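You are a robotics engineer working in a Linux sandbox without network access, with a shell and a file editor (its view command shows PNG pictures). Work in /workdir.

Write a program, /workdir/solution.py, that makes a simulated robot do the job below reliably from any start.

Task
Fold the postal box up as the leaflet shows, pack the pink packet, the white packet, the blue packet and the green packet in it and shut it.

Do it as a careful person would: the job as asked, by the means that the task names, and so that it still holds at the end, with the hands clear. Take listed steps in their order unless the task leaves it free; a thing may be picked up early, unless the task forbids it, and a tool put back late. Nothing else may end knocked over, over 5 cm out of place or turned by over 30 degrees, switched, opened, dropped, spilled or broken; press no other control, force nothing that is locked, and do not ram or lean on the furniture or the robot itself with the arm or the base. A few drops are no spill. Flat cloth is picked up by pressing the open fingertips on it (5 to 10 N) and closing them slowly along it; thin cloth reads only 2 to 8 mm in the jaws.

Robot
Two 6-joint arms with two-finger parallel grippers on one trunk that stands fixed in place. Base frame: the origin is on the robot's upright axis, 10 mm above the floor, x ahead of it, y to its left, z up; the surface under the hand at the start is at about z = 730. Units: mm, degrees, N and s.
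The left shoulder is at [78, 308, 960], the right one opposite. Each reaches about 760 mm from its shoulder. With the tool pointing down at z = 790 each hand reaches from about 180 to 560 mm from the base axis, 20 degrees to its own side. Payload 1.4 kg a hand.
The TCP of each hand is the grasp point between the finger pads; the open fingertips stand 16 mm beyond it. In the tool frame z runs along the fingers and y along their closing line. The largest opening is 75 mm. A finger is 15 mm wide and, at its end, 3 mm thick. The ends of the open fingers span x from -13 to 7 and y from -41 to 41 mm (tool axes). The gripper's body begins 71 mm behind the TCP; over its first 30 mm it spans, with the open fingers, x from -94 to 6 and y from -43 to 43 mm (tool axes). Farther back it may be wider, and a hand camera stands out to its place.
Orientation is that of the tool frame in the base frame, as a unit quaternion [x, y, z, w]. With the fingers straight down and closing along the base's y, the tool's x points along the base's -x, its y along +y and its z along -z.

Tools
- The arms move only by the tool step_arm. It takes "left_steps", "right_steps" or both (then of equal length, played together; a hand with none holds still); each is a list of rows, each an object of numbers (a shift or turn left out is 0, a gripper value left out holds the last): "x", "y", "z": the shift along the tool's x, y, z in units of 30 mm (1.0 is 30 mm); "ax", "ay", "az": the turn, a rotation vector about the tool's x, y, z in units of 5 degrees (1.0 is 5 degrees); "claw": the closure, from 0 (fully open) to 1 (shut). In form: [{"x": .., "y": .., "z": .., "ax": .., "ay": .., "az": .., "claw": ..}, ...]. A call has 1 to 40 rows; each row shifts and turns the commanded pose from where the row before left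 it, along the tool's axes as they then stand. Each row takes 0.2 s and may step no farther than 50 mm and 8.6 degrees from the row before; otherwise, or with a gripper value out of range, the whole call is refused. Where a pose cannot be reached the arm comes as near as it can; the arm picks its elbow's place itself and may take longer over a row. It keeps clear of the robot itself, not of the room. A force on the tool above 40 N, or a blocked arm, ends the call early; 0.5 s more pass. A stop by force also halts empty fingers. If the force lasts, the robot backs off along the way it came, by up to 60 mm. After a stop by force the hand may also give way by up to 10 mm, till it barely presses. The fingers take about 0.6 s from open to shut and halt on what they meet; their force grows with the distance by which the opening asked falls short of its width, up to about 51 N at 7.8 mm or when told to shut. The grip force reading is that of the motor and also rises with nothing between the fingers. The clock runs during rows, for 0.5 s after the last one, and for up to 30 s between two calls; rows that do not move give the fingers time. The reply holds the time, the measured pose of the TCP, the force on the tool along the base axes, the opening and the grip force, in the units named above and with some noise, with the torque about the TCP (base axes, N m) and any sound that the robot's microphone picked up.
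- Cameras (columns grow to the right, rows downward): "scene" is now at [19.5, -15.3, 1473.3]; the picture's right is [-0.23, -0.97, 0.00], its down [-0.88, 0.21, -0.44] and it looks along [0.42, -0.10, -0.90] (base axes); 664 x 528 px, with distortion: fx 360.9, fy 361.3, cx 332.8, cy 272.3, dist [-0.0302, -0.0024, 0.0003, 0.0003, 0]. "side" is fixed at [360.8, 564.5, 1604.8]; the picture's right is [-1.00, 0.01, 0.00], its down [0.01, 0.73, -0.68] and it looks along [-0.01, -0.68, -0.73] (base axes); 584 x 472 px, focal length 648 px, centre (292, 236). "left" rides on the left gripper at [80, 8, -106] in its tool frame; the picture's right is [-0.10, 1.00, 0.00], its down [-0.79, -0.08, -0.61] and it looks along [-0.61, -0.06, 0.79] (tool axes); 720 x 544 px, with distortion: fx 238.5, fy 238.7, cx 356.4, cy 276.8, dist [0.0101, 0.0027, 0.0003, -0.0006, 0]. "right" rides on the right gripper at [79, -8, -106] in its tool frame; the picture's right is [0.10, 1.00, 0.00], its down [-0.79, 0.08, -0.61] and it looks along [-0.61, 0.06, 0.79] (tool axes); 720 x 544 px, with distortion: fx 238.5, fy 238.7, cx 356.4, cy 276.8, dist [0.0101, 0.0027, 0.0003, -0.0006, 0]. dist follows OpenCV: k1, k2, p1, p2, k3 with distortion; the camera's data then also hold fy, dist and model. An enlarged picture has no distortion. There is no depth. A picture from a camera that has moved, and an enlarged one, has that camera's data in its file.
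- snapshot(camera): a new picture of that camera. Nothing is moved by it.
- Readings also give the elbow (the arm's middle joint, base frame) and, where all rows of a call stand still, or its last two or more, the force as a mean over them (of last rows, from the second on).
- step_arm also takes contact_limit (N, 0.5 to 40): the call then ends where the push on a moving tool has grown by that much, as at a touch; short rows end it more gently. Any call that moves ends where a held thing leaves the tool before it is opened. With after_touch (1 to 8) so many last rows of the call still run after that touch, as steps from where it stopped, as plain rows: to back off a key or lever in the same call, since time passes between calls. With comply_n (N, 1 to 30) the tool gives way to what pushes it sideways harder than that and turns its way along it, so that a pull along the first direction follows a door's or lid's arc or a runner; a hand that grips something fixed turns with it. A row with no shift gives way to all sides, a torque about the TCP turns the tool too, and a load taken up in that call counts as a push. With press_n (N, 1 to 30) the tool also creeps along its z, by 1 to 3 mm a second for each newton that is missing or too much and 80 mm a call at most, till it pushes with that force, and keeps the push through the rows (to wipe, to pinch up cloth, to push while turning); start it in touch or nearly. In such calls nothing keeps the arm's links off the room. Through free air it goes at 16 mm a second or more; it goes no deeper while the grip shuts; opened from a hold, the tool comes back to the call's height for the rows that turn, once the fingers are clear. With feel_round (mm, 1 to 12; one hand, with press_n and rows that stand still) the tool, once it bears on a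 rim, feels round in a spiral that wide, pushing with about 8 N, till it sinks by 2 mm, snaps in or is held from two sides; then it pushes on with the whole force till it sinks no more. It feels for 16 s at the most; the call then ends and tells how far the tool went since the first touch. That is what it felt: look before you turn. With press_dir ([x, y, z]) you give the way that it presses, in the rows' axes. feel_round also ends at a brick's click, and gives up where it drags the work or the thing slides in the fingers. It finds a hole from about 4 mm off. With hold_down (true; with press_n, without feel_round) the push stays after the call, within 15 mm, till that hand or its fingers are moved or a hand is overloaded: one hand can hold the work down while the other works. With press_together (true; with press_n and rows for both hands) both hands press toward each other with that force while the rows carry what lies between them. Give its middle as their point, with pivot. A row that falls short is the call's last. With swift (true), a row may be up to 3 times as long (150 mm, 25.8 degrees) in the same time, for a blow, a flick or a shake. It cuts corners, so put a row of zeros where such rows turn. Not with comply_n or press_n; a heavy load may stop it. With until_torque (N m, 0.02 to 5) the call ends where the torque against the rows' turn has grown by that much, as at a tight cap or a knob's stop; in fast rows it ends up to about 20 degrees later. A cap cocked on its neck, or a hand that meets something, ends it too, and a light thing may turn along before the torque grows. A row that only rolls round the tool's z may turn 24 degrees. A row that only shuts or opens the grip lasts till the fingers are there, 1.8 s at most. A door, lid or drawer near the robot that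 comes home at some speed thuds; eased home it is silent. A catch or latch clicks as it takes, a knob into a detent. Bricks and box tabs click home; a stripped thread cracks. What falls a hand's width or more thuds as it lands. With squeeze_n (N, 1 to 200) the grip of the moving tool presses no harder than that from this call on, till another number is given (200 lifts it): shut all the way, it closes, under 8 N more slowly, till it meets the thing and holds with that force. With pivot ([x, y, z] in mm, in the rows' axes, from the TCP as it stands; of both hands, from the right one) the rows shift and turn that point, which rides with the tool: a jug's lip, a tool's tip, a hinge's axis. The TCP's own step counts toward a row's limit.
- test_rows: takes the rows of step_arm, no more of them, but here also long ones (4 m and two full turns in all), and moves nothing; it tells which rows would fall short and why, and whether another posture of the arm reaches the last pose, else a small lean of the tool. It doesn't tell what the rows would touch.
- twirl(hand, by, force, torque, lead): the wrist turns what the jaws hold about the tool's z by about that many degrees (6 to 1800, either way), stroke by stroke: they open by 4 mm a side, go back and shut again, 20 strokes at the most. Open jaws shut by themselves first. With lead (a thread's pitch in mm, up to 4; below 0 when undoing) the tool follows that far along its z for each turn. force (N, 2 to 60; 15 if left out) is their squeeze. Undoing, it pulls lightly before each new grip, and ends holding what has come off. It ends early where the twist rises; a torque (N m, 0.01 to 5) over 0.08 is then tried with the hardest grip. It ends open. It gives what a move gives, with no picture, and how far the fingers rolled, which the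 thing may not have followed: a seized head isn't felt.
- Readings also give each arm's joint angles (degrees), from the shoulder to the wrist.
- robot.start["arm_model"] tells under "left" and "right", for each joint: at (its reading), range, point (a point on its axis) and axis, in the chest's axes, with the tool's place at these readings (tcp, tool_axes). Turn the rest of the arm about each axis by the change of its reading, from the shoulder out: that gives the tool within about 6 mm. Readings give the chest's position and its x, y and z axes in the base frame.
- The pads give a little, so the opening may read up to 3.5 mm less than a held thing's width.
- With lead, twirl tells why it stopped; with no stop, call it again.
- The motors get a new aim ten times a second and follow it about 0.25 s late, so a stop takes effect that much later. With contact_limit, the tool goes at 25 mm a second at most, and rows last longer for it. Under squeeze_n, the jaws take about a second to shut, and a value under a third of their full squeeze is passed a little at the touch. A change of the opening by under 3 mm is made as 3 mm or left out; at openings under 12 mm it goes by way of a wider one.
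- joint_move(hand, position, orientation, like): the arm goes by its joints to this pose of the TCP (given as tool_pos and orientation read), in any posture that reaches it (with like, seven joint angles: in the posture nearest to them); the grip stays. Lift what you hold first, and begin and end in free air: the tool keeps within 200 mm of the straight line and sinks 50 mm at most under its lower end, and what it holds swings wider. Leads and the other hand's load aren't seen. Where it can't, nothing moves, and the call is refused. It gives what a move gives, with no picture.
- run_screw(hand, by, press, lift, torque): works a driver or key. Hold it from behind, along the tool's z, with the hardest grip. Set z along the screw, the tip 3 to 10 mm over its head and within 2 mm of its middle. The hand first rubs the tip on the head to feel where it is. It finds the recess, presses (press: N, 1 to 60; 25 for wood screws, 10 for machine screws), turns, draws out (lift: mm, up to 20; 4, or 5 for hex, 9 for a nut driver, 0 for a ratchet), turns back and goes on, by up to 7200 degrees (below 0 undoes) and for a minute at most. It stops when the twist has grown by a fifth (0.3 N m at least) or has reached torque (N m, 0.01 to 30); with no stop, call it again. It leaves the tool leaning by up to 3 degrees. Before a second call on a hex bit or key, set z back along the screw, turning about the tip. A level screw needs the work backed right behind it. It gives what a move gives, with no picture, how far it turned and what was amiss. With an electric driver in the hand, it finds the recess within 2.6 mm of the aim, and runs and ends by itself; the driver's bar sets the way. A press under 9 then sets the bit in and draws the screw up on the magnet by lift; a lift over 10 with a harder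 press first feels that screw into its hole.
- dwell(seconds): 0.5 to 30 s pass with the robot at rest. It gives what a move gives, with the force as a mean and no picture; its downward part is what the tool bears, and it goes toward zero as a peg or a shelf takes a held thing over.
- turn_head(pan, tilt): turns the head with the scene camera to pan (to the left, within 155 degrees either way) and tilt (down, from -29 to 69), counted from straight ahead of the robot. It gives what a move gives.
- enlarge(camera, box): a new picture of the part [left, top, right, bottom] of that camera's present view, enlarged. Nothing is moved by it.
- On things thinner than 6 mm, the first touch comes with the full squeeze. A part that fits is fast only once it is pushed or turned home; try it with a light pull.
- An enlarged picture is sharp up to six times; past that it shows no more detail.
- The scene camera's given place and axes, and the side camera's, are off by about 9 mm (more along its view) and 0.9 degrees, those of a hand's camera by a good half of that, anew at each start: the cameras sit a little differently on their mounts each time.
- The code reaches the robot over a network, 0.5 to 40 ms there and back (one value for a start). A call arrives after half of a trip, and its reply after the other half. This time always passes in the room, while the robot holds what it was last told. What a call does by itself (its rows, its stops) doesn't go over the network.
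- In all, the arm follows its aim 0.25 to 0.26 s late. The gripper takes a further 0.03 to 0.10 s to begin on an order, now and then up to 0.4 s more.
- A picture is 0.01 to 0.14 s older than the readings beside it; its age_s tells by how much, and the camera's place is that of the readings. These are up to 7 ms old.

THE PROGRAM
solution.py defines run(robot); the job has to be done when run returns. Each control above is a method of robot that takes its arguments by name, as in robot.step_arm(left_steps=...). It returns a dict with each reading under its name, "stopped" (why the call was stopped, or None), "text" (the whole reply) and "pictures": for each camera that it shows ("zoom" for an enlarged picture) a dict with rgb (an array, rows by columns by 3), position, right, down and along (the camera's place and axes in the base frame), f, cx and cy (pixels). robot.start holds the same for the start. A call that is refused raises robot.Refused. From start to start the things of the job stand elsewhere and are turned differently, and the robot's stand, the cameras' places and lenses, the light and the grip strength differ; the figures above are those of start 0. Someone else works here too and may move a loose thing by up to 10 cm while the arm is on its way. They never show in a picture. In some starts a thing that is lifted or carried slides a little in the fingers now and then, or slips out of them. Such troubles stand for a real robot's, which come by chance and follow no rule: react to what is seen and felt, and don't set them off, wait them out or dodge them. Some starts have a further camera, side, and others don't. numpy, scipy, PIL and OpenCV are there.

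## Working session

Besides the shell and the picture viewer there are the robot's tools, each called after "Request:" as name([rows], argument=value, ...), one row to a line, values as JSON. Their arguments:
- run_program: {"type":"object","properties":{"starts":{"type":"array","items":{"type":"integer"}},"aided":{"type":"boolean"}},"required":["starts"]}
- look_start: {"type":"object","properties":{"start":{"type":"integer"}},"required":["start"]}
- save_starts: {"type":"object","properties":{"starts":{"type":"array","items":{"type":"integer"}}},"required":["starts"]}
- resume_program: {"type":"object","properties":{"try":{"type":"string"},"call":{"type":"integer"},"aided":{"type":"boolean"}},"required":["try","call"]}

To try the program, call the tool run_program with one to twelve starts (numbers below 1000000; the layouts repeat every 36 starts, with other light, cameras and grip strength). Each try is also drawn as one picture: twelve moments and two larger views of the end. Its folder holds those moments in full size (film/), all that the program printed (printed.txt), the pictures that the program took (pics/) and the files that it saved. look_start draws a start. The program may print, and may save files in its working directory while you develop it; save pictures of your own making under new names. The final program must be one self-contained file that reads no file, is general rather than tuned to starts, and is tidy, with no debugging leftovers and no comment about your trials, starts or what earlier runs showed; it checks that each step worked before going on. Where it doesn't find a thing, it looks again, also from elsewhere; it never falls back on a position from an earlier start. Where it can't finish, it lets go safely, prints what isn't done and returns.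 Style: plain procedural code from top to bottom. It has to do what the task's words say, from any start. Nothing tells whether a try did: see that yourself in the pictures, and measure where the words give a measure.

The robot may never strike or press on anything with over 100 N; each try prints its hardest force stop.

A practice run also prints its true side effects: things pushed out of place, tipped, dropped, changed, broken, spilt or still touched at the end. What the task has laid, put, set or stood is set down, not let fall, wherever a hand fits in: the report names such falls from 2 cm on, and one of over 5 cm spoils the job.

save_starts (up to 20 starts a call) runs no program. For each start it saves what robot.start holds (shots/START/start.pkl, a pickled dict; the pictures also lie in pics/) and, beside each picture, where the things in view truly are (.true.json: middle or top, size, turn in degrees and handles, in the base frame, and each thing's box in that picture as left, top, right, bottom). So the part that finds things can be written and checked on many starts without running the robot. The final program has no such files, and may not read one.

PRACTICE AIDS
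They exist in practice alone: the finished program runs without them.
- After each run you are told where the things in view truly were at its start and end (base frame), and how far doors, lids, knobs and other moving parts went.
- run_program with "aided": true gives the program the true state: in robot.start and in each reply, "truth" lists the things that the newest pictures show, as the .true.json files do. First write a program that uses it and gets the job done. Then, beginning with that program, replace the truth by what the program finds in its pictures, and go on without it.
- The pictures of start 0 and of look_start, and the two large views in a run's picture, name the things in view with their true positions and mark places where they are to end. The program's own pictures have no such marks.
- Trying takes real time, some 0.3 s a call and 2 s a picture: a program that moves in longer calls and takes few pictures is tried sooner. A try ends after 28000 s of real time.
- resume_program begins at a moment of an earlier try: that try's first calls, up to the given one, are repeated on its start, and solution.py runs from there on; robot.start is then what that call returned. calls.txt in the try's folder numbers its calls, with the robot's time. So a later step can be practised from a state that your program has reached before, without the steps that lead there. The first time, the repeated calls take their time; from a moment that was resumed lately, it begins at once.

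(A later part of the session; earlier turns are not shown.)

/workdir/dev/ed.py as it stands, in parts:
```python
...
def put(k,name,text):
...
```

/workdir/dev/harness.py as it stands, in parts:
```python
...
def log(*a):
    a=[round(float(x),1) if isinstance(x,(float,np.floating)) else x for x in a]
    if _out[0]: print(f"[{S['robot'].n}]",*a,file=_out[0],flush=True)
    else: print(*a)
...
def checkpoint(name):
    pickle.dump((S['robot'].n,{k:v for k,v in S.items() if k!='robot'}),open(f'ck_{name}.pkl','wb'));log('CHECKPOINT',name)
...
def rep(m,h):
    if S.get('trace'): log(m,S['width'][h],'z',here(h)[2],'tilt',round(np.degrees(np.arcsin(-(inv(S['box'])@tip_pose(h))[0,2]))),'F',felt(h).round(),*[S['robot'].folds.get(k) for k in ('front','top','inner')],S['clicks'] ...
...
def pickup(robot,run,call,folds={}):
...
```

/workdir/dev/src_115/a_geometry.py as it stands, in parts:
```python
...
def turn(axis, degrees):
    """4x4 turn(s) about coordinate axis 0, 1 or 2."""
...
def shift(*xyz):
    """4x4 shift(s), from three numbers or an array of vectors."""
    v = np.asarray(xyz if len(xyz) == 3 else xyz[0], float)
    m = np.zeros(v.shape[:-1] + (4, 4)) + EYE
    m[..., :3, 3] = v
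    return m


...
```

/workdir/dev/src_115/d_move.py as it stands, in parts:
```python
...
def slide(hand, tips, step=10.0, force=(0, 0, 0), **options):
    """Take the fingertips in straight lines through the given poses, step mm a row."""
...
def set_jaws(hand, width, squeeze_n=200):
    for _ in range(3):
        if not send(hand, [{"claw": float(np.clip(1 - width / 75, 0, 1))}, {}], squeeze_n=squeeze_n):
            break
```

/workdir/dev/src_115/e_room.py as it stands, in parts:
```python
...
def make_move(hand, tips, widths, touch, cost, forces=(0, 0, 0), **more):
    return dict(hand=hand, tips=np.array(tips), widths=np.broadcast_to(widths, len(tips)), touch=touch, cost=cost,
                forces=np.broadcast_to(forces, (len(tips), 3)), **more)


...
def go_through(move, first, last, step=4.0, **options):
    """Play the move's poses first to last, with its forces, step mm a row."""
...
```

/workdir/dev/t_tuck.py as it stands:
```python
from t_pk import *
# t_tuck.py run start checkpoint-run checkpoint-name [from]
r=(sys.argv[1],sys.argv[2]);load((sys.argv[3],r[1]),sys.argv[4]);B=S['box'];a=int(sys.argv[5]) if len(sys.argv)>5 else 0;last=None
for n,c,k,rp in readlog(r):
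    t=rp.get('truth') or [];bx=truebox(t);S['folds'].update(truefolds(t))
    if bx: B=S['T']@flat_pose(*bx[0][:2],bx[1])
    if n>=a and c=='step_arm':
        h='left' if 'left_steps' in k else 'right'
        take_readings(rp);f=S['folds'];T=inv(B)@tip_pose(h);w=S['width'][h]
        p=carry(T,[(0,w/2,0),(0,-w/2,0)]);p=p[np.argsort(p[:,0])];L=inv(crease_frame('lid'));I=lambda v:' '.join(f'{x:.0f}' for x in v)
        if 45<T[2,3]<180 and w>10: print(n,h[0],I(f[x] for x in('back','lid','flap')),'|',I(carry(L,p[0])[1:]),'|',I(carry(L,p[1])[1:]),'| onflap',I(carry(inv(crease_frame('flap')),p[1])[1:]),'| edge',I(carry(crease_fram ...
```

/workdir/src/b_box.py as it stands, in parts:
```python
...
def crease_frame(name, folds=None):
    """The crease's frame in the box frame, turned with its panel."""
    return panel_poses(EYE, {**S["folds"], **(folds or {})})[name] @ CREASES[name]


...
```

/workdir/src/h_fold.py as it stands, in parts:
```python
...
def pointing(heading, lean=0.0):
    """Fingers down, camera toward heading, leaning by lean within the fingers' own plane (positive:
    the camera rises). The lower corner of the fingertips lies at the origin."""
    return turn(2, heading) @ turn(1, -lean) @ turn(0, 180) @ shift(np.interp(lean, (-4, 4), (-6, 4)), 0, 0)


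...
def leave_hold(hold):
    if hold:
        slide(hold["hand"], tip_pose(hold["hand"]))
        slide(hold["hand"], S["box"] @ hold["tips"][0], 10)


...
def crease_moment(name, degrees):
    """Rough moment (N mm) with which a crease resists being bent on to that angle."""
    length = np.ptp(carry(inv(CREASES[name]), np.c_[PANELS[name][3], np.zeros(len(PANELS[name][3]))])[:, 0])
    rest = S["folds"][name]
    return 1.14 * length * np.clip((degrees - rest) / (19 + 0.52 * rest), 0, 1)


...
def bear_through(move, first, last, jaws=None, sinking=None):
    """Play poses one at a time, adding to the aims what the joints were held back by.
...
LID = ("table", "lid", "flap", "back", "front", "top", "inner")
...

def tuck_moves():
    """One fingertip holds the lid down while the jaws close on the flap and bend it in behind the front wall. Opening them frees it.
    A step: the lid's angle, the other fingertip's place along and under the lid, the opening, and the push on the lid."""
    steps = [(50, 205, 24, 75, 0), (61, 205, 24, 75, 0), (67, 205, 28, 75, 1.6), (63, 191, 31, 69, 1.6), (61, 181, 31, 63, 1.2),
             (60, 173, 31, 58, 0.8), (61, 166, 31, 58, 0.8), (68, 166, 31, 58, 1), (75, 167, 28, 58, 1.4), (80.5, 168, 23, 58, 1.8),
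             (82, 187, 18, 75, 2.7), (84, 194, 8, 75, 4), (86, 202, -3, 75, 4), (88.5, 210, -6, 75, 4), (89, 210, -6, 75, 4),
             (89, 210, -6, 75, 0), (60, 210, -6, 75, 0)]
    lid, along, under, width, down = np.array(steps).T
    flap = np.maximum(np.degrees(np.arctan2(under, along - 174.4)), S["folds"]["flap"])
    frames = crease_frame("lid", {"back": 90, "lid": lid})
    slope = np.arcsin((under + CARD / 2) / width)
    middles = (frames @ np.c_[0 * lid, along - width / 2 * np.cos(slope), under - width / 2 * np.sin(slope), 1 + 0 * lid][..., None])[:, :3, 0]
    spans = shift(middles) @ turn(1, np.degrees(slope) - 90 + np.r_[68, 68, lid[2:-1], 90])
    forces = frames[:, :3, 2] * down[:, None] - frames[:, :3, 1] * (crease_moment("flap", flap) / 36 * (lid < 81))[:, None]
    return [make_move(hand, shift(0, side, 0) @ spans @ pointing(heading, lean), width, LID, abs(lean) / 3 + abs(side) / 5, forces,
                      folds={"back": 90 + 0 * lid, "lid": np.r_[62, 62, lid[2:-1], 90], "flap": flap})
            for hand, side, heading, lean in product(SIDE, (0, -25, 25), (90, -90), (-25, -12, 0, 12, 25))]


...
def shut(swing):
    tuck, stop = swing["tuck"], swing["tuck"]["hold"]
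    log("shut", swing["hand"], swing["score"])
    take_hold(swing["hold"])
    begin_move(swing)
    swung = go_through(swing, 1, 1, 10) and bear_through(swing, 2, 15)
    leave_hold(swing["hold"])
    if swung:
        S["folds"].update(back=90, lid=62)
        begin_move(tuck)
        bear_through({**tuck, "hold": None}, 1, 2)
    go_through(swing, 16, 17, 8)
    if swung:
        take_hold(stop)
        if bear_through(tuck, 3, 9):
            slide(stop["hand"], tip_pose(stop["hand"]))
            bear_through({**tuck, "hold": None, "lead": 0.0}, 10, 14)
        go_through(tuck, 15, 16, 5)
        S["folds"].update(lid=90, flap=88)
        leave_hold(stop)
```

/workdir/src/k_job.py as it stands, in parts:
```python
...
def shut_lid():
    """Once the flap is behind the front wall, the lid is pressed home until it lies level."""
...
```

```bash
cd /workdir/dev && cp -r ../src src_120 && cat > e_.py <<'EOF'
from ed import *
put('h','tuck_moves','''def tuck_moves():
    """One fingertip holds the lid down while the other finger takes the flap's edge from below and draws it in.
    That finger then slides up the flap to make way for the front wall, and lets go once the edge is behind it.
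    A step: the lid's angle, the other fingertip's place along and under the lid, the opening, and the pushes on lid and flap."""
    steps = [(50, 212, 34, 75, 0, 0), (61, 212, 38, 75, 0, 0), (67, 208, 45, 75, 1.4, 0), (66, 188, 48, 75, 1.4, 0.5), (65, 175, 48, 73, 1.4, 3),
             (65, 163, 47, 70, 1.4, 4.8), (65, 164, 39, 64, 1.2, 5.4), (69, 166, 31, 58, 1.2, 5.8), (75, 167, 27, 58, 1.4, 6),
             (80.5, 168, 23, 58, 1.8, 6), (82, 187, 18, 75, 2.7, 0), (84, 194, 8, 75, 4, 0), (86, 202, -3, 75, 4, 0),
             (88.5, 210, -6, 75, 4, 0), (89, 210, -6, 75, 4, 0), (89, 210, -6, 75, 0, 0), (60, 210, -6, 75, 0, 0)]
    lid, along, under, width, down, inward = np.array(steps).T
    frames = crease_frame("lid", {"back": 90, "lid": lid})
    slope = np.arcsin((under + CARD / 2) / width)
    middles = (frames @ np.c_[0 * lid, along - width / 2 * np.cos(slope), under - width / 2 * np.sin(slope), 1 + 0 * lid][..., None])[:, :3, 0]
    spans = shift(middles) @ turn(1, np.degrees(slope) - 90 + np.r_[68, 68, lid[2:-1], 90])
    forces = frames[:, :3, 2] * down[:, None] - frames[:, :3, 1] * inward[:, None]
    return [make_move(hand, shift(0, side, 0) @ spans @ pointing(heading, lean), width, LID, abs(lean) / 3 + abs(side) / 5, forces,
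                      folds={"back": 90 + 0 * lid, "lid": np.r_[62, 62, lid[2:-1], 90]})
            for hand, side, heading, lean in product(SIDE, (0, -25, 25), (90, -90), (-25, -12, 0, 12, 25))]
''')
EOF
python3 e_.py && sed -n '/^def tuck_moves/,/^def of_hand/p' ../src/h_fold.py | head -5; cat ed.py; grep -n "def make_move" -A14 ../src/*.py; grep -n "def work_blocks" -A16 ../src/*.py
```

```text
def tuck_moves():
    """One fingertip holds the lid down while the other finger takes the flap's edge from below and draws it in.
    That finger then slides up the flap to make way for the front wall, and lets go once the edge is behind it.
    A step: the lid's angle, the other fingertip's place along and under the lid, the opening, and the pushes on lid and flap."""
    steps = [(50, 212, 34, 75, 0, 0), (61, 212, 38, 75, 0, 0), (67, 208, 45, 75, 1.4, 0), (66, 188, 48, 75, 1.4, 0.5), (65, 175, 48, 73, 1.4, 3),
# tiny edit helper: from ed import *; rep('h', old, new)
import glob
def path(k): return glob.glob(f'/workdir/src/{k}_*.py')[0] if len(k)==1 else k
def rep(k,a,b):
    p=path(k);s=open(p).read();assert s.count(a)==1,(s.count(a),a);open(p,'w').write(s.replace(a,b))
def put(k,name,text):
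    "replace top-level def name (or append)"
    import re
    p=path(k);s=open(p).read();m=re.search(r'^def '+name+r'\(.*?(?=^\S|\Z)',s,re.S|re.M) if name else None
    text=text.strip('\n')
    if m: s=s[:m.start()]+(text+'\n\n\n' if text else '')+s[m.end():]
    else: assert not name,name;s=s.rstrip('\n')+'\n\n\n'+text
    open(p,'w').write(s.rstrip('\n')+'\n')
../src/e_room.py:185:def make_move(hand, tips, widths, touch, cost, forces=(0, 0, 0), **more):
../src/e_room.py-186-    return dict(hand=hand, tips=np.array(tips), widths=np.broadcast_to(widths, len(tips)), touch=touch, cost=cost,
../src/e_room.py-187-                forces=np.broadcast_to(forces, (len(tips), 3)), **more)
../src/e_room.py-188-
../src/e_room.py-189-
../src/e_room.py-190-def misgiving(hand, path):
../src/e_room.py-191-    """A cost for coming near postures in which something has gone wrong during this step."""
../src/e_room.py-192-    return sum(9 * np.exp(-cdist(path, [q], "sqeuclidean").min() / 500) for arm, q in S["shunned"] if arm == hand)
../src/e_room.py-193-
../src/e_room.py-194-
../src/e_room.py-195-def within_reach(hand, moves, most):
../src/e_room.py-196-    """That hand's moves which its joints allow, the most promising first."""
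../src/e_room.py-197-    own = [move for move in moves if move["hand"] == hand]
../src/e_room.py-198-    for poses in (slice(2, 3), slice(None)):
../src/e_room.py-199-        if not own:
../src/e_room.py:82:def work_blocks(box=None, folds=None):
../src/e_room.py-83-    """The box's panels and the packets, as they are or as they would be."""
../src/e_room.py-84-    blocks = panel_blocks(S["box"] if box is None else box, {**S["folds"], **(folds or {})})
../src/e_room.py-85-    for name, pose in S["packets"].items():
../src/e_room.py-86-        blocks[name] = (pose @ shift(0, 0, PACKETS[name][2] / 2), np.array(PACKETS[name]) / 2)
../src/e_room.py-87-    return blocks
../src/e_room.py-88-
../src/e_room.py-89-
../src/e_room.py-90-def spare_room(balls, blocks, touch=()):
../src/e_room.py-91-    """Millimetres to spare for each pose of an arm. Its fingers may meet what touch names."""
../src/e_room.py-92-    near = balls[..., 4:, :]
../src/e_room.py-93-    own = norm(balls[..., 11:, None, :3] - balls[..., None, :3, :3], axis=-1).min(-1) - balls[..., 11:, 3] - 55
../src/e_room.py-94-    spare = [own.min(-1)] + [block_gaps(near, *block).min(-1) - 8 for block in trunk_blocks() + S["obstacles"]]
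../src/e_room.py-95-    gaps = {name: block_gaps(near, *block) for name, block in blocks.items()}
../src/e_room.py-96-    gaps["table"] = near[..., 2] - near[..., 3]
../src/e_room.py-97-    for name, gap in gaps.items():
../src/e_room.py-98-        spare.append(1.5 * gap[..., :BODY - 4].min(-1) - 3)
```

Request:
resume_program(try="115_start367", call=1247, aided=true)

```text
start 367: the program ran to its end; ended at 3024 s after 237 calls; force stops 0; side effects: light lead6 b was pushed out of place; picture: runs/121_start367/film.png
truly, at the start (base frame, mm): postal box middle [323.0, -207.0, 732.0], turned 140.0 degrees; packet middle [535.0, 127.0, 743.0], turned -148.0 degrees; postal box inside top [322.0, -209.0, 733.0], turned 140.0 degrees; packet middle [624.0, -134.0, 740.0], turned -82.0 degrees; packet middle [468.0, 40.0, 741.0], turned 106.0 degrees; packet middle [547.0, -32.0, 744.0], turned 170.0 degrees; postal box right front ear middle [300.0, -33.0, 732.0], turned to -0.0 degrees (shut 90.0, open 0.0); postal box left side middle [423.0, -292.0, 732.0], turned to 0.0 degrees (shut 90.0, open 0.0); postal box back wall middle [249.0, -296.0, 732.0], turned to -0.0 degrees (shut 90.0, open 0.0); postal box right side middle [224.0, -123.0, 732.0], turned to 0.0 degrees (shut 90.0, open 0.0); postal box left back ear middle [348.0, -380.0, 732.0], turned to 0.0 degrees (shut 90.0, open 0.0); postal box front wall middle [398.0, -119.0, 732.0], turned to -0.0 degrees (shut 90.0, open 0.0); postal box inner wall middle [433.0, -78.0, 732.0], turned to 0.0 degrees (shut 90.0, open 0.0); postal box wall top middle [416.0, -98.0, 732.0], turned to -0.0 degrees (shut 90.0, open 0.0); postal box left front ear middle [499.0, -202.0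, 732.0], turned to -0.0 degrees (shut 90.0, open 0.0); postal box right back ear middle [149.0, -211.0, 732.0], turned to 0.0 degrees (shut 90.0, open 0.0)
truly, at the end (base frame, mm): postal box middle [572.0, 142.0, 732.0], turned 145.0 degrees; packet middle [544.0, 180.0, 746.0], turned 147.0 degrees; postal box inside top [571.0, 141.0, 733.0], turned 145.0 degrees; packet middle [500.0, 118.0, 743.0], turned -33.0 degrees; packet middle [617.0, 127.0, 744.0], turned -35.0 degrees; packet middle [582.0, 69.0, 747.0], turned 147.0 degrees; postal box leaflet middle [556.0, -479.0, 863.0], turned -134.0 degrees
truly, parts that move: postal box right front ear turns from 90 (shut) to 0 (open) degrees: -0 at the start, -0 to -0 on the way, -0 at the end; postal box left side turns from 90 (shut) to 0 (open) degrees: 0 at the start, 0 to 89.1 on the way, 89.1 at the end; postal box back wall turns from 90 (shut) to 0 (open) degrees: -0 at the start, -0 to 90.5 on the way, 90.3 at the end; postal box right side turns from 90 (shut) to 0 (open) degrees: 0 at the start, 0 to 90 on the way, 89.8 at the end; postal box left back ear turns from 90 (shut) to 0 (open) degrees: 0 at the start, 0 to 90.1 on the way, 89.8 at the end; postal box front wall turns from 90 (shut) to 0 (open) degrees: -0 at the start, -0 to 89.5 on the way, 89.5 at the end; postal box inner wall turns from 90 (shut) to 0 (open) degrees: 0 at the start, 0 to 99.5 on the way, 99.4 at the end; postal box wall top turns from 90 (shut) to 0 (open) degrees: -0 at the start, -0 to 79.6 on the way, 79.6 at the end
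```

```bash
cd /workdir/dev && cat ../runs/121_start367/o.txt | tail -40; python3 t_tuck.py 121 367 117 pick 1315 | head -120
```

```text
[1249] settle False 0.1
[1250] settle False 0.1
[1255] pickup [491.9 -49.1  67.5] front 90 top 78 inner 102 back 28 flap 55 RS 89 RFE 90 RBE 90 RW 89 LS 89 LFE 90 LBE 90 LW 86
[1256] look [491. -48.  68.] err [0.3 1.5 0.1] 0.79 1.00 
[1256] CHECKPOINT pick
[1256] shut right 42.0
[1314] look [494. -45.  68.] err [0.5 1.5 0.4] 0.82 1.00 back 50/49 lid 51/51 flap 42/46 RBE 82/87
[1314] GIVEUP the lid does not stay shut
[1314] shut right 41.6
[1360] STOPPED stopped in row 3 (left hand): the held thing left the tool; the commanded pose is now the measured one
[1363] STOPPED stopped in row 2 (left hand): the held thing left the tool; the commanded pose is now the measured one
[1368] settle False 0.1
[1370] settle False 0.1
[1372] look [538. 108.  70.] err [-9.8 -0.3 13.8] 0.68 1.00 back 63/51 lid 39/52 flap 44/51 RBE 82/87 RW 72/89 LBE 69/86
[1374] look [541. 117.  56.] err [-0.9  2.5 -0.3] 0.85 1.00 back 53/51 lid 51/52 flap 50/51
[1374] shut right 42.7
[1418] STOPPED stopped in row 3 (left hand): the held thing left the tool; the commanded pose is now the measured one
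[1425] settle False 0.1
[1427] settle False 0.1
[1429] look [561. 134.  55.] err [-0.   2.3 -0.3] 0.86 1.00 back 51/50 lid 52/52 flap 67/68 RBE 82/87
[1429] shut right 36.9
[1484] look [568. 137.  55.] err [ 0.7  2.6 -0. ] 0.88 1.00 back 89/90 lid 89/89 flap 49/91 RBE 82/90 RW 102/89 LBE 82/90
[1484] GIVEUP the lid does not stay shut
[1484] CHECKPOINT end
1346 l 84 70 46 | 225 41 | 238 111 | onflap 125 30 | edge 97 109 w75 B 494 -48 68
1347 l 84 70 46 | 154 -51 | 218 -12 | onflap 23 -41 | edge 97 109 w75
1348 l 84 70 46 | 157 -9 | 218 34 | onflap 56 -9 | edge 97 109 w75
1349 l 85 75 46 | 157 -5 | 218 37 | onflap 59 -7 | edge 103 90 w75
1350 l 85 74 46 | 158 -6 | 218 38 | onflap 59 -6 | edge 102 96 w75
1356 l 85 74 46 | 135 -6 | 195 39 | onflap 43 12 | edge 102 93 w75 B 496 -43 68
1358 l 84 71 60 | 129 -5 | 182 44 | onflap 43 14 | edge 93 99 w73 B 498 -45 68
1360 l 82 62 82 | 112 -4 | 147 56 | onflap 52 33 | edge 71 120 w70 B 501 -46 67
1361 l 82 63 78 | 110 -3 | 146 58 | onflap 51 38 | edge 73 121 w71
1363 l 76 58 76 | 112 -3 | 134 58 | onflap 46 52 | edge 52 152 w64 B 505 -45 65
1364 l 75 58 60 | 108 1 | 134 61 | onflap 33 64 | edge 53 164 w65
1365 l 59 57 54 | 109 -3 | 146 61 | onflap 34 57 | edge -2 205 w75 B 534 37 70
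1404 l 85 71 51 | 244 37 | 231 106 | onflap 118 22 | edge 97 104 w75 B 542 114 57
1405 l 84 71 51 | 148 -45 | 212 -6 | onflap 20 -34 | edge 97 104 w75
1406 l 84 71 51 | 158 -15 | 220 27 | onflap 50 -19 | edge 97 104 w75
1407 l 85 74 51 | 159 -5 | 220 39 | onflap 60 -11 | edge 100 92 w75
1408 l 85 74 51 | 156 -5 | 216 39 | onflap 58 -8 | edge 101 91 w75
1414 l 86 76 52 | 135 -8 | 196 35 | onflap 42 3 | edge 102 81 w75 B 545 120 56
1416 l 84 71 75 | 126 -6 | 180 43 | onflap 43 5 | edge 87 89 w73
1418 l 84 69 97 | 118 -6 | 165 45 | onflap 45 2 | edge 71 91 w69 B 547 115 55
1419 l 84 69 108 | 106 -7 | 152 44 | onflap 48 6 | edge 63 89 w69
1421 l 84 68 131 | 96 -5 | 139 41 | onflap 53 -0 | edge 47 93 w62
1422 l 82 62 75 | 125 -17 | 187 25 | onflap 27 -8 | edge 72 128 w75 B 564 129 56
1460 l 84 70 68 | 238 45 | 223 113 | onflap 124 -3 | edge 90 96 w75 B 562 131 56
1461 l 84 70 68 | 149 -46 | 213 -6 | onflap 9 -40 | edge 90 96 w75
1462 l 84 70 68 | 160 -15 | 222 28 | onflap 44 -35 | edge 90 96 w75
1463 l 85 74 68 | 157 -4 | 218 40 | onflap 54 -27 | edge 93 82 w75
1464 l 85 75 68 | 150 -6 | 211 38 | onflap 49 -21 | edge 94 80 w75
1471 l 85 76 68 | 132 -7 | 193 37 | onflap 42 -4 | edge 95 75 w75 B 565 135 56
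1473 l 85 72 93 | 117 -7 | 171 42 | onflap 42 0 | edge 77 80 w72
1475 l 84 71 109 | 107 -7 | 157 42 | onflap 45 1 | edge 65 81 w70
1476 l 84 68 124 | 100 -6 | 145 39 | onflap 48 1 | edge 52 89 w64
1478 l 84 69 128 | 107 -4 | 150 36 | onflap 42 -4 | edge 50 87 w58
1479 l 90 89 91 | 103 -87 | 178 -91 | onflap -91 -4 | edge 81 10 w75
```

View /workdir/runs/121_start367/film.png

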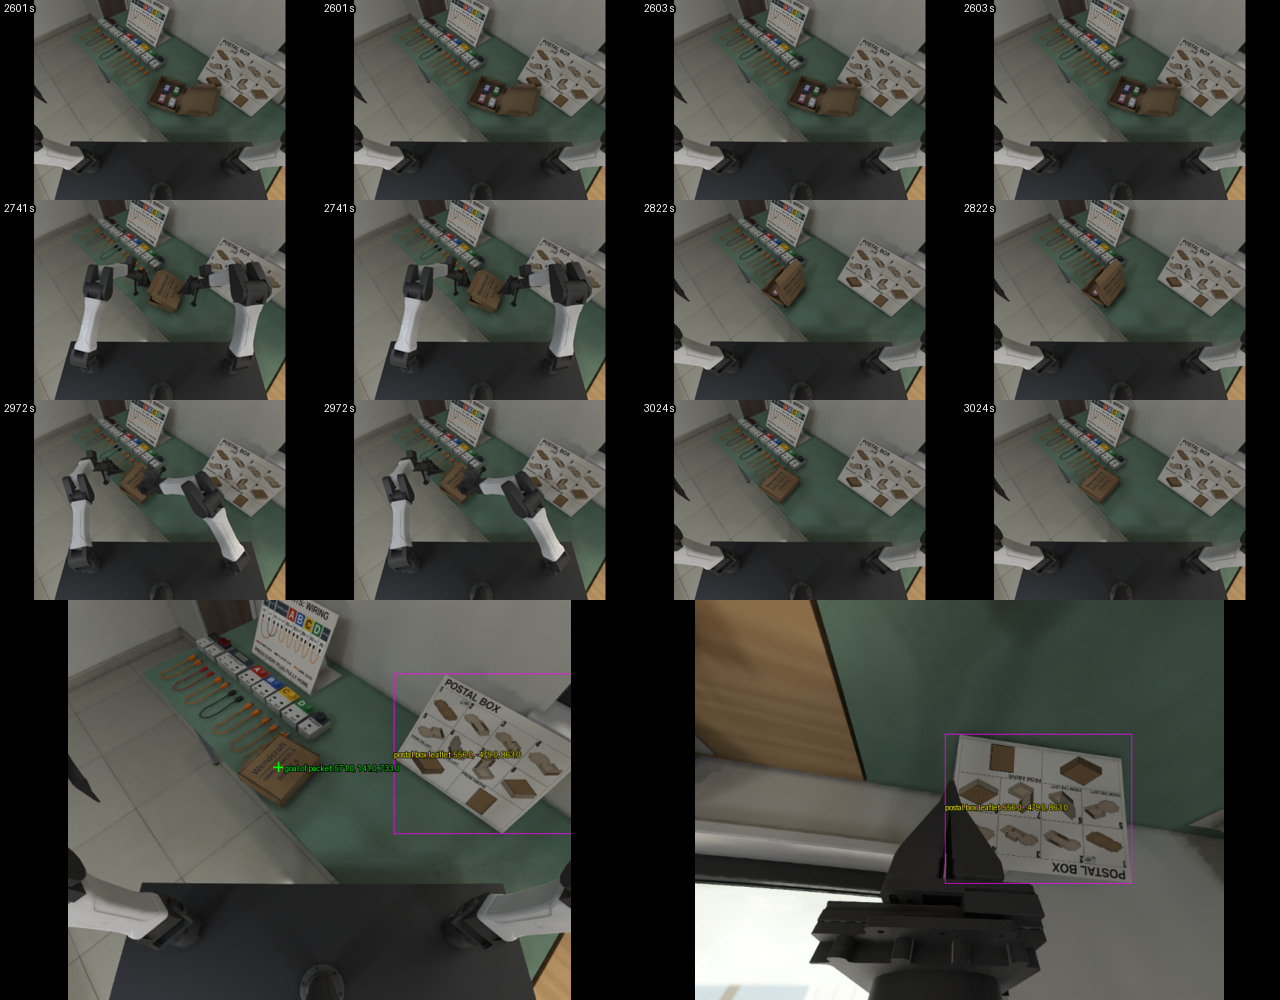

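```bash
cd /workdir/dev && sed -n '/^def begin_move/,$p' ../src/e_room.py; grep -n "def go_through" -A14 ../src/*.py | head -30; grep -n "def look(" -A48 ../src/*.py | cut -d- -f3-
```

```text
def begin_move(move):
    """Bring the hand, with the right opening, to the move's first pose."""
    hand = move["hand"]
    if abs(S["width"][hand] - move["widths"][0]) > 2:
        set_jaws(hand, move["widths"][0])
    goal = tip_joints(hand, S["box"] @ move["tips"][0])
    travel(hand, goal if joint_room(goal) > -3 else move["path"][0])


def go_through(move, first, last, step=4.0, **options):
    """Play the move's poses first to last, with its forces, step mm a row."""
    tips, forces, widths = [], [], []
    for i in range(first, last + 1):
        part = between(move["tips"][max(i - 1, 0)], move["tips"][i], step, min(step, 6))
        tips += part
        forces += list(np.linspace(move["forces"][max(i - 1, 0)], move["forces"][i], len(part) + 1)[1:])
        widths += list(np.linspace(move["widths"][max(i - 1, 0)], move["widths"][i], len(part) + 1)[1:])
    path = tip_joints(move["hand"], S["box"] @ np.array(tips))
    if not np.isfinite(path).all():
        return False
    options.setdefault("jaws", widths)
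    return follow(move["hand"], path, np.array(forces) @ S["box"][:3, :3].T,
                  np.outer(widths, (0, move.get("finger", 0) / 2, 0)), **options)
../src/e_room.py:278:def go_through(move, first, last, step=4.0, **options):
../src/e_room.py-279-    """Play the move's poses first to last, with its forces, step mm a row."""
../src/e_room.py-280-    tips, forces, widths = [], [], []
../src/e_room.py-281-    for i in range(first, last + 1):
../src/e_room.py-282-        part = between(move["tips"][max(i - 1, 0)], move["tips"][i], step, min(step, 6))
../src/e_room.py-283-        tips += part
../src/e_room.py-284-        forces += list(np.linspace(move["forces"][max(i - 1, 0)], move["forces"][i], len(part) + 1)[1:])
../src/e_room.py-285-        widths += list(np.linspace(move["widths"][max(i - 1, 0)], move["widths"][i], len(part) + 1)[1:])
../src/e_room.py-286-    path = tip_joints(move["hand"], S["box"] @ np.array(tips))
../src/e_room.py-287-    if not np.isfinite(path).all():
../src/e_room.py-288-        return False
../src/e_room.py-289-    options.setdefault("jaws", widths)
../src/e_room.py-290-    return follow(move["hand"], path, np.array(forces) @ S["box"][:3, :3].T,
../src/e_room.py-291-                  np.outer(widths, (0, move.get("finger", 0) / 2, 0)), **options)
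../src/f_start.py:196:def look(*moved, others=()):
    """Park the arms, and measure where the box stands and how far the named creases are folded, starting from the
    folds expected, those last seen and any others given. A box that is not where it was left is sought in the whole view."""
    park(*SIDE)
    guesses = [S["folds"]]
    for folds in ({**S["folds"], **some} for some in (*others, S["seen"])):
        if all(max(abs(folds[name] - guess[name]) for name in folds) > 15 for guess in guesses):
            guesses.append(folds)
    for far in (0, 60, 120, 200):
        if far:
            picture = scene_picture()
            around = grid(np.arange(-far, far + 1, 20), np.arange(-far, far + 1, 20), np.arange(-40, 41, 10))
            shift_box(search_box(picture, colour_maps(picture), flat_numbers(S["box"]) + around)[0])
        picture = box_picture()
        true_look(picture, moved, [])
        maps, fits = colour_maps(picture), []
        for S["folds"] in guesses:
            fits.append(fit_box(picture, maps, moved))
        _, box, S["folds"] = max(fits, key=lambda fit: fit[0])
        S["seen"] = dict(S["folds"])
        strayed = norm(flat_numbers(inv(S["box"]) @ box) * (1, 1, 3))
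        shift_box(box)
        in_sight = np.mean(outline_at(S["box"])[0, :, 0] > HIDDEN_UP_TO)
        agreement = search_box(picture, maps, flat_numbers(S["box"])[None])[1] / max(in_sight, 0.45)
        after_look(agreement, 1)
        if agreement > 0.7 and strayed < 35:
            return
    if agreement < 0.35:
        raise GiveUp("the box is not to be made out")


def spot_packets(camera, names, least=0.5):
    """Note where a camera sees the named packets. Gives those that it misses. Of two that are seen in one place, the likelier counts."""
    picture = S["robot"].snapshot(camera=camera)["pictures"][camera]
    maps, missed = colour_maps(picture), list(names)
    finds = {name: search_packet(picture, camera_pose(camera), maps, name) for name in names}
    for name, (pose, agreement) in sorted(finds.items(), key=lambda find: -find[1][1]):
        if agreement > least and all(norm((pose - other)[:3, 3]) > 30 for key, other in S["packets"].items() if key not in missed):
            S["packets"][name] = pose
            missed.remove(name)
    if any(a < 0.6 for _, a in finds.values()): log("faint", camera, *[f"{n} {100 * a:.0f}" for n, (_, a) in finds.items() if a < 0.6])
    return missed


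def look_at_packets():
    """A packet that is hidden from the scene camera, and was not laid in the box, is sought with the hands' cameras."""
    park(*SIDE)
    missed = [name for name in spot_packets("scene", PACKETS) if name not in S["packets"] or not is_packed(name)]
    for hand in SIDE:
```

```bash
cd /workdir/dev && cat > e_.py <<'EOF'
from ed import *
put('h','tuck_moves','''def tuck_moves():
    """One fingertip holds the lid down while the other finger takes the flap's edge from below and draws it in.
    That finger then slides up the flap to make way for the front wall, and lets go once the edge is behind it.
    A step: the angles of lid and flap, the other fingertip's place along and under the lid, the opening, and the push on the lid."""
    steps = [(50, 0, 210, 32, 75, 0), (61, 0, 210, 36, 75, 0), (67, 0, 207, 42, 75, 1.4), (66, 50, 190, 44, 75, 1.4), (65, 72, 181, 44, 72, 1.2),
             (64, 90, 173, 41, 66, 1.2), (64, 100, 167, 35, 60, 1.2), (69, 104, 166, 30, 58, 1.2), (75, 104, 167, 27, 58, 1.4),
             (80.5, 104, 168, 23, 58, 1.8), (82, 0, 187, 18, 75, 2.7), (84, 0, 194, 8, 75, 4), (86, 0, 202, -3, 75, 4),
             (88.5, 0, 210, -6, 75, 4), (89, 0, 210, -6, 75, 4), (89, 0, 210, -6, 75, 0), (60, 0, 210, -6, 75, 0)]
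    lid, flap, along, under, width, down = np.array(steps).T
    flap = np.maximum(flap, S["folds"]["flap"])
    frames = crease_frame("lid", {"back": 90, "lid": lid})
    slope = np.arcsin((under + CARD / 2) / width)
    middles = (frames @ np.c_[0 * lid, along - width / 2 * np.cos(slope), under - width / 2 * np.sin(slope), 1 + 0 * lid][..., None])[:, :3, 0]
    spans = shift(middles) @ turn(1, np.degrees(slope) - 90 + np.r_[68, 68, lid[2:-1], 90])
    forces = frames[:, :3, 2] * down[:, None] - frames[:, :3, 1] * crease_moment("flap", flap)[:, None] / 48
    return [make_move(hand, shift(0, side, 0) @ spans @ pointing(heading, lean), width, LID, abs(lean) / 3 + abs(side) / 5, forces,
                      folds={"back": 90 + 0 * lid, "lid": np.r_[62, 62, lid[2:-1], 90], "flap": flap})
            for hand, side, heading, lean in product(SIDE, (0, -25, 25), (90, -90), (-25, -12, 0, 12, 25))]
''')
rep('h','''            bear_through({**tuck, "hold": None, "lead": 0.0}, 10, 14)
        go_through(tuck, 15, 16, 5)
        S["folds"].update(lid=90, flap=88)
        leave_hold(stop)''','''            bear_through({**tuck, "hold": None, "lead": 0.0}, 10, 14)
            go_through(tuck, 15, 16, 5)
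            S["folds"].update(lid=90, flap=88)
        else:
            set_jaws(tuck["hand"], 75)
            slide(tuck["hand"], S["box"] @ tuck["tips"][[2, 0]], 4)
        leave_hold(stop)''')
EOF
python3 e_.py; cat > ../solution.py <<'EOF'
exec(open('/workdir/dev/harness.py').read())
def run(robot):
    s,call=(367,1247) if abs(robot.start['time_s']-2603)<40 else (364,1098)
    pickup(robot,(115,s),call,{**dict.fromkeys(CREASES,90.),**LOCKED,'back':28,'lid':0,'flap':55});checkpoint('pick')
    if s==367:
        good=tuck_moves
        def bad():
            ms=good()
            for m in ms:
                m['tips'][3:11]=shift(30,0,0)@m['tips'][3:11];m['forces']=m['forces']*(0,0,1)
            return ms
        globals()['tuck_moves']=bad;S['tries']=1
        try: shut_lid()
        except GiveUp as e: log('GIVEUP',e)
        globals()['tuck_moves']=good
    S['tries']=2;S['trace']=1
    try: shut_lid()
    except GiveUp as e: log('GIVEUP',e)
    checkpoint('end')
EOF
```

```text
(no output)
```

Request:
resume_program(try="115_start367", call=1247, aided=true)

```text
start 367: the program ran to its end; ended at 2862 s after 147 calls; force stops 0; side effects: none; picture: runs/122_start367/film.png
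truly, at the start (base frame, mm): postal box middle [323.0, -207.0, 732.0], turned 140.0 degrees; packet middle [535.0, 127.0, 743.0], turned -148.0 degrees; postal box inside top [322.0, -209.0, 733.0], turned 140.0 degrees; packet middle [624.0, -134.0, 740.0], turned -82.0 degrees; packet middle [468.0, 40.0, 741.0], turned 106.0 degrees; packet middle [547.0, -32.0, 744.0], turned 170.0 degrees; postal box right front ear middle [300.0, -33.0, 732.0], turned to -0.0 degrees (shut 90.0, open 0.0); postal box left side middle [423.0, -292.0, 732.0], turned to 0.0 degrees (shut 90.0, open 0.0); postal box back wall middle [249.0, -296.0, 732.0], turned to -0.0 degrees (shut 90.0, open 0.0); postal box right side middle [224.0, -123.0, 732.0], turned to 0.0 degrees (shut 90.0, open 0.0); postal box left back ear middle [348.0, -380.0, 732.0], turned to 0.0 degrees (shut 90.0, open 0.0); postal box front wall middle [398.0, -119.0, 732.0], turned to -0.0 degrees (shut 90.0, open 0.0); postal box inner wall middle [433.0, -78.0, 732.0], turned to 0.0 degrees (shut 90.0, open 0.0); postal box wall top middle [416.0, -98.0, 732.0], turned to -0.0 degrees (shut 90.0, open 0.0); postal box left front ear middle [499.0, -202.0, 732.0], turned to -0.0 degrees (shut 90.0, open 0.0); postal box right back ear middle [149.0, -211.0, 732.0], turned to 0.0 degrees (shut 90.0, open 0.0)
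truly, at the end (base frame, mm): postal box middle [506.0, -20.0, 732.0], turned 157.0 degrees; packet middle [475.0, 14.0, 746.0], turned 157.0 degrees; postal box inside top [505.0, -22.0, 733.0], turned 157.0 degrees; packet middle [444.0, -51.0, 743.0], turned -23.0 degrees; packet middle [555.0, -22.0, 744.0], turned -23.0 degrees; packet middle [533.0, -85.0, 747.0], turned 158.0 degrees; postal box leaflet middle [556.0, -479.0, 863.0], turned -134.0 degrees
truly, parts that move: postal box right front ear turns from 90 (shut) to 0 (open) degrees: -0 at the start, -0 to -0 on the way, -0 at the end; postal box left side turns from 90 (shut) to 0 (open) degrees: 0 at the start, 0 to 89.5 on the way, 89.5 at the end; postal box back wall turns from 90 (shut) to 0 (open) degrees: -0 at the start, -0 to 90.5 on the way, 88.3 at the end; postal box right side turns from 90 (shut) to 0 (open) degrees: 0 at the start, 0 to 90 on the way, 89.9 at the end; postal box left back ear turns from 90 (shut) to 0 (open) degrees: 0 at the start, 0 to 90.4 on the way, 90.3 at the end; postal box front wall turns from 90 (shut) to 0 (open) degrees: -0 at the start, -0 to 89.5 on the way, 89.5 at the end; postal box inner wall turns from 90 (shut) to 0 (open) degrees: 0 at the start, 0 to 99.5 on the way, 98.8 at the end; postal box wall top turns from 90 (shut) to 0 (open) degrees: -0 at the start, -0 to 80.2 on the way, 80.2 at the end
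```

Request:
resume_program(try="115_start364", call=1098, aided=true)

```text
start 364: the program ran to its end; ended at 2494 s after 87 calls; force stops 0; side effects: none; picture: runs/123_start364/film.png
truly, at the start (base frame, mm): postal box middle [329.0, -224.0, 738.0], turned 128.0 degrees; packet middle [633.0, 78.0, 750.0], turned -13.0 degrees; postal box inside top [327.0, -225.0, 740.0], turned 128.0 degrees; packet middle [530.0, -27.0, 746.0], turned -97.0 degrees; packet middle [600.0, -155.0, 747.0], turned 167.0 degrees; packet middle [720.0, -71.0, 751.0], turned 6.0 degrees; postal box right front ear middle [342.0, -49.0, 738.0], turned to -0.0 degrees (shut 90.0, open 0.0); postal box right side middle [249.0, -121.0, 738.0], turned to 0.0 degrees (shut 90.0, open 0.0); postal box back wall middle [237.0, -295.0, 738.0], turned to -0.0 degrees (shut 90.0, open 0.0); postal box left side middle [409.0, -327.0, 738.0], turned to 0.0 degrees (shut 90.0, open 0.0); postal box front wall middle [420.0, -153.0, 738.0], turned to -0.0 degrees (shut 90.0, open 0.0); postal box left back ear middle [317.0, -398.0, 738.0], turned to 0.0 degrees (shut 90.0, open 0.0); postal box wall top middle [442.0, -137.0, 738.0], turned to -0.0 degrees (shut 90.0, open 0.0); postal box right back ear middle [158.0, -191.0, 738.0], turned to 0.0 degrees (shut 90.0, open 0.0); postal box left front ear middle [501.0, -255.0, 738.0], turned to -0.0 degrees (shut 90.0, open 0.0); postal box inner wall middle [463.0, -120.0, 738.0], turned to 0.0 degrees (shut 90.0, open 0.0)
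truly, at the end (base frame, mm): postal box middle [517.0, -48.0, 738.0], turned 155.0 degrees; packet middle [488.0, -7.0, 753.0], turned -26.0 degrees; postal box inside top [516.0, -50.0, 740.0], turned 155.0 degrees; packet middle [565.0, -44.0, 749.0], turned 154.0 degrees; packet middle [457.0, -73.0, 750.0], turned 148.0 degrees; packet middle [541.0, -113.0, 754.0], turned -25.0 degrees; postal box leaflet middle [604.0, -489.0, 869.0], turned -148.0 degrees
truly, parts that move: postal box right front ear turns from 90 (shut) to 0 (open) degrees: -0 at the start, -0 to -0 on the way, -0 at the end; postal box right side turns from 90 (shut) to 0 (open) degrees: 0 at the start, 0 to 89.8 on the way, 89.7 at the end; postal box back wall turns from 90 (shut) to 0 (open) degrees: -0 at the start, -0 to 90.5 on the way, 87.5 at the end; postal box left side turns from 90 (shut) to 0 (open) degrees: 0 at the start, 0 to 89.6 on the way, 89.6 at the end; postal box front wall turns from 90 (shut) to 0 (open) degrees: -0 at the start, -0 to 89.5 on the way, 89.5 at the end; postal box left back ear turns from 90 (shut) to 0 (open) degrees: 0 at the start, 0 to 91.3 on the way, 89.8 at the end; postal box wall top turns from 90 (shut) to 0 (open) degrees: -0 at the start, -0 to 80.4 on the way, 80.4 at the end; postal box right back ear turns from 90 (shut) to 0 (open) degrees: 0 at the start, 0 to 90 on the way, 89.4 at the end
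```

```bash
cd /workdir/dev && grep -v "^\[[0-9]*\] [0-9]* back [0-9/]* lid [0-9/]*  |" ../runs/122_start367/o.txt | tail -n +8; python3 t_tuck.py 122 367 117 pick 1315;  grep -v "^\[[0-9]*\] [0-9]* back [0-9/]* lid [0-9/]*  |" ../runs/123_start364/o.txt | tail -n +5; python3 t_tuck.py 123 364 118 pick
```

```text
[1315] GIVEUP the lid does not stay shut
[1315] shut right 41.5
[1348] 1 back 90/84 lid 62/71 flap 45/46  | err 3 2 -4 | F -0 0 2 w 75 0 | box -2 -1 0 0
[1349] 2 back 90/85 lid 67/74 flap 45/46  | err 4 1 -1 | F -0 -0 -2 w 75 0 | box -2 -1 0 0
[1350] 2 back 90/85 lid 67/74 flap 45/46  | err -0 1 -2 | F -1 -0 -2 w 75 0 | box -2 -1 0 0
[1356] 3 back 90/85 lid 66/74 flap 50/46  | err 5 3 -3 | F -1 -1 -3 w 75 0 | box 3 -2 0 0
[1358] 4 back 90/85 lid 65/73 flap 72/51  | err 7 1 -0 | F -4 -2 -4 w 73 3 | box 2 -3 -1 0
[1360] 5 back 90/84 lid 64/68 flap 90/68  | err -1 -4 9 | F -6 -4 -11 w 67 9 | box 1 -7 -1 0
[1361] STOPPED stopped in row 3 (left hand): the held thing left the tool; the commanded pose is now the measured one
[1362] 6 back 90/79 lid 64/60 flap 100/116  | err -32 -6 16 | F -1 -2 -10 w 59 5 | box 3 -10 -3 0
[1364] 7 back 90/85 lid 69/74 flap 104/126  | err -11 -3 -6 | F 1 0 -6 w 59 7 | box 4 -7 -2 0
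[1366] 8 back 90/86 lid 75/76 flap 104/126  | err -8 -2 2 | F 1 1 -4 w 59 5 | box 5 -6 -2 0
[1368] 9 back 90/86 lid 80/79 flap 104/126  | err -7 -2 7 | F 1 1 -6 w 59 9 | box 5 -6 -2 0
[1370] 9 back 90/86 lid 80/79 flap 104/125  | err -6 -1 5 | F 2 1 -8 w 60 10 | box 5 -6 -2 0
[1372] 10 back 90/87 lid 82/88 flap 45/90  | err -4 4 -6 | F 1 0 -2 w 74 0 | box 7 -4 -2 0
[1373] 11 back 90/87 lid 84/92 flap 45/88  | err 2 6 -8 | F 1 1 -1 w 74 0 | box 17 -2 -2 0
[1374] 12 back 90/88 lid 86/92 flap 45/87  | err 2 6 -7 | F 1 1 0 w 75 0 | box 18 -2 -2 0
[1375] 13 back 90/89 lid 88/94 flap 45/86  | err -2 4 -3 | F 0 -0 -0 w 75 0 | box 18 -2 -2 0
[1376] 14 back 90/89 lid 89/94 flap 45/86  | err 3 3 -3 | F -0 0 1 w 75 0 | box 19 -2 -2 0
[1377] 14 back 90/89 lid 89/94 flap 45/86  | err 1 -3 3 | F -0 -0 0 w 75 0 | box 19 -2 -2 0
[1381] settle False 0.1
[1383] settle False 0.1
[1385] look [501. -25.  67.] err [0.3 1.5 0. ] 0.91 1.00 back 90/89 lid 89/94 flap 57/86 RW 78/89 LBE 86/90
[1390] press [43.  -1.  49.6]
[1394] look [501. -25.  67.] err [0.1 1.4 0.2] 0.91 1.00 lid 89/94 flap 57/86 RW 78/89 LBE 86/90 LW 84/88
[1394] CHECKPOINT end
1346 l 84 71 46 | 227 38 | 241 108 | onflap 125 26 | edge 98 107 w75 B 494 -46 69
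1347 l 84 71 46 | 152 -53 | 217 -16 | onflap 19 -43 | edge 98 107 w75
1348 l 84 71 46 | 156 -11 | 219 30 | onflap 53 -12 | edge 98 107 w75
1349 l 85 74 46 | 156 -5 | 219 35 | onflap 57 -9 | edge 103 92 w75
1350 l 85 74 46 | 152 -6 | 215 34 | onflap 54 -7 | edge 103 92 w75
1356 l 85 74 46 | 136 -7 | 198 35 | onflap 43 6 | edge 103 92 w75 B 496 -41 69
1358 l 85 73 51 | 134 -7 | 193 36 | onflap 41 7 | edge 100 95 w73
1360 l 84 68 68 | 132 -6 | 180 41 | onflap 41 8 | edge 86 105 w67 B 500 -45 68
1361 l 80 60 108 | 120 -4 | 152 45 | onflap 50 6 | edge 46 124 w58 B 504 -44 66
1362 l 79 60 116 | 111 -3 | 144 45 | onflap 53 6 | edge 41 122 w59
1364 l 85 74 126 | 106 -4 | 156 29 | onflap 33 -3 | edge 55 71 w59 B 502 -42 67
1366 l 86 76 126 | 109 -3 | 159 29 | onflap 32 -6 | edge 57 65 w59
1368 l 86 79 126 | 110 -2 | 160 29 | onflap 31 -7 | edge 58 57 w59
1370 l 86 79 125 | 110 -2 | 161 30 | onflap 31 -8 | edge 58 56 w60
1372 l 87 88 90 | 106 -6 | 179 10 | onflap 10 -6 | edge 81 24 w74 B 500 -38 67
1373 l 87 92 88 | 107 -7 | 181 -5 | onflap -4 -8 | edge 81 12 w74 B 502 -28 67
1374 l 88 92 87 | 112 -7 | 186 -15 | onflap -14 -14 | edge 81 8 w75
1375 l 89 94 86 | 116 -9 | 190 -18 | onflap -17 -18 | edge 81 3 w75
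1376 l 89 94 86 | 120 -8 | 194 -17 | onflap -16 -22 | edge 81 3 w75
1377 l 89 94 86 | 117 -14 | 192 -23 | onflap -22 -20 | edge 81 3 w75
1378 l 89 94 86 | 88 -87 | 163 -95 | onflap -95 4 | edge 81 3 w75
[1107] CHECKPOINT pick
[1107] shut right 39.9
[1117] 2 back 30/30 lid 0/-2  | err 0 2 -2 | F 1 -0 0 w 0 44 | box -1 -1 -0 0
[1138] 1 back 90/90 lid 62/62 flap 54/56  | err 1 1 -3 | F 0 -0 1 w 75 0 | box -1 -1 -0 0
[1139] 2 back 90/90 lid 67/68 flap 54/56  | err -0 2 -2 | F 0 -1 -2 w 75 0 | box -1 -1 -0 0
[1140] 2 back 90/90 lid 67/67 flap 54/56  | err 0 1 0 | F 0 -1 -1 w 75 0 | box -1 -1 -0 0
[1147] 3 back 90/90 lid 66/70 flap 54/56  | err 6 2 -4 | F -1 -0 -2 w 75 0 | box -0 -0 -0 0
[1149] 4 back 90/89 lid 65/68 flap 72/65  | err 3 1 1 | F -3 -1 -3 w 72 1 | box 0 -1 -0 0
[1151] STOPPED stopped in row 3 (left hand): the held thing left the tool; the commanded pose is now the measured one
[1152] 5 back 90/83 lid 64/66 flap 90/92  | err -12 -2 9 | F -2 -1 -5 w 65 4 | box 1 -4 -1 0
[1154] STOPPED stopped in row 2 (left hand): the held thing left the tool; the commanded pose is now the measured one
[1155] 6 back 90/84 lid 64/70 flap 100/107  | err -8 -1 1 | F -2 -1 -7 w 58 2 | box 1 -4 -1 0
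[1157] 7 back 90/86 lid 69/78 flap 104/102  | err 1 -1 -6 | F -2 1 -1 w 58 2 | box 2 -3 -0 0
[1158] 8 back 90/87 lid 75/80 flap 104/101  | err 1 2 -1 | F -3 -0 -4 w 58 2 | box 3 -2 -0 0
[1160] 9 back 90/87 lid 80/85 flap 104/99  | err 1 2 -0 | F -4 -1 -4 w 58 2 | box 4 -2 -0 0
[1161] 9 back 90/87 lid 80/87 flap 104/98  | err 1 2 -3 | F -4 0 -1 w 58 2 | box 3 -2 -0 0
[1163] 10 back 90/87 lid 82/87 flap 54/90  | err -7 5 -4 | F 2 -0 -3 w 75 0 | box 5 0 1 0
[1164] 11 back 90/87 lid 84/90 flap 54/89  | err -1 4 -5 | F 2 -0 -3 w 75 0 | box 13 0 -0 0
[1165] 12 back 90/88 lid 86/92 flap 54/88  | err -1 4 -6 | F 2 -0 -1 w 75 0 | box 14 1 -0 0
[1166] 13 back 90/89 lid 88/94 flap 54/86  | err 5 2 -4 | F 1 -0 -0 w 75 0 | box 14 -0 -0 0
[1167] 14 back 90/88 lid 89/94 flap 54/85  | err 2 3 -3 | F -0 0 1 w 75 0 | box 14 -0 -0 0
[1168] 14 back 90/88 lid 89/95 flap 54/85  | err 2 2 -3 | F -0 1 1 w 75 0 | box 14 -0 -0 0
[1172] settle False 0.0
[1174] settle False 0.1
[1176] look [511. -45.  64.] err [ 0.3  1.4 -0.2] 0.92 1.00 back 88/88 lid 92/95 flap 54/85 RBE 84/89 RW 78/88 LBE 86/90
[1181] press [54.8  4.  48.9]
[1185] look [511. -45.  64.] err [ 0.3  1.4 -0.1] 0.93 1.00 lid 92/95 flap 54/85 RBE 84/89 RW 78/88 LBE 84/90 LW 90/88
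[1185] CHECKPOINT end
1136 l 90 62 56 | 229 54 | 222 106 | onflap 115 18 | edge 98 109 w75 B 506 -61 65
1137 l 90 62 56 | 143 -42 | 207 -3 | onflap 17 -30 | edge 98 109 w75
1138 l 90 62 56 | 149 -9 | 211 34 | onflap 49 -12 | edge 98 109 w75
1139 l 90 68 56 | 147 -5 | 209 37 | onflap 51 -10 | edge 103 90 w75
1140 l 90 67 56 | 148 -5 | 210 37 | onflap 52 -10 | edge 102 93 w75
1147 l 90 70 56 | 135 -7 | 198 33 | onflap 42 -2 | edge 104 84 w75
1149 l 89 68 65 | 130 -8 | 188 36 | onflap 39 2 | edge 97 90 w72
1151 l 83 66 92 | 125 -6 | 169 42 | onflap 42 3 | edge 71 103 w65 B 510 -59 64
1152 l 83 66 92 | 123 -7 | 167 41 | onflap 41 5 | edge 71 102 w65
1154 l 84 67 108 | 121 -7 | 164 34 | onflap 35 -2 | edge 62 94 w58
1155 l 84 70 107 | 119 -6 | 165 30 | onflap 31 -1 | edge 65 86 w58
1157 l 86 78 102 | 118 -8 | 169 19 | onflap 19 -1 | edge 74 57 w58
1158 l 87 80 101 | 118 -6 | 170 20 | onflap 20 -1 | edge 75 48 w58
1160 l 87 85 99 | 116 -6 | 170 17 | onflap 17 0 | edge 76 34 w58
1161 l 87 87 98 | 116 -8 | 171 14 | onflap 14 0 | edge 77 28 w58
1163 l 87 87 90 | 106 -6 | 178 13 | onflap 13 -6 | edge 82 28 w75 B 508 -54 66
1164 l 87 90 89 | 107 -6 | 182 -1 | onflap -0 -9 | edge 81 18 w75 B 511 -47 65
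1165 l 88 92 88 | 113 -6 | 188 -13 | onflap -13 -15 | edge 81 10 w75
1166 l 89 94 86 | 126 -8 | 201 -18 | onflap -16 -29 | edge 81 3 w75
1167 l 88 94 85 | 125 -8 | 199 -17 | onflap -15 -27 | edge 81 3 w75
1168 l 88 95 85 | 125 -8 | 199 -17 | onflap -14 -28 | edge 81 3 w75
1169 l 88 95 85 | 94 -89 | 168 -97 | onflap -97 -4 | edge 81 3 w75
```

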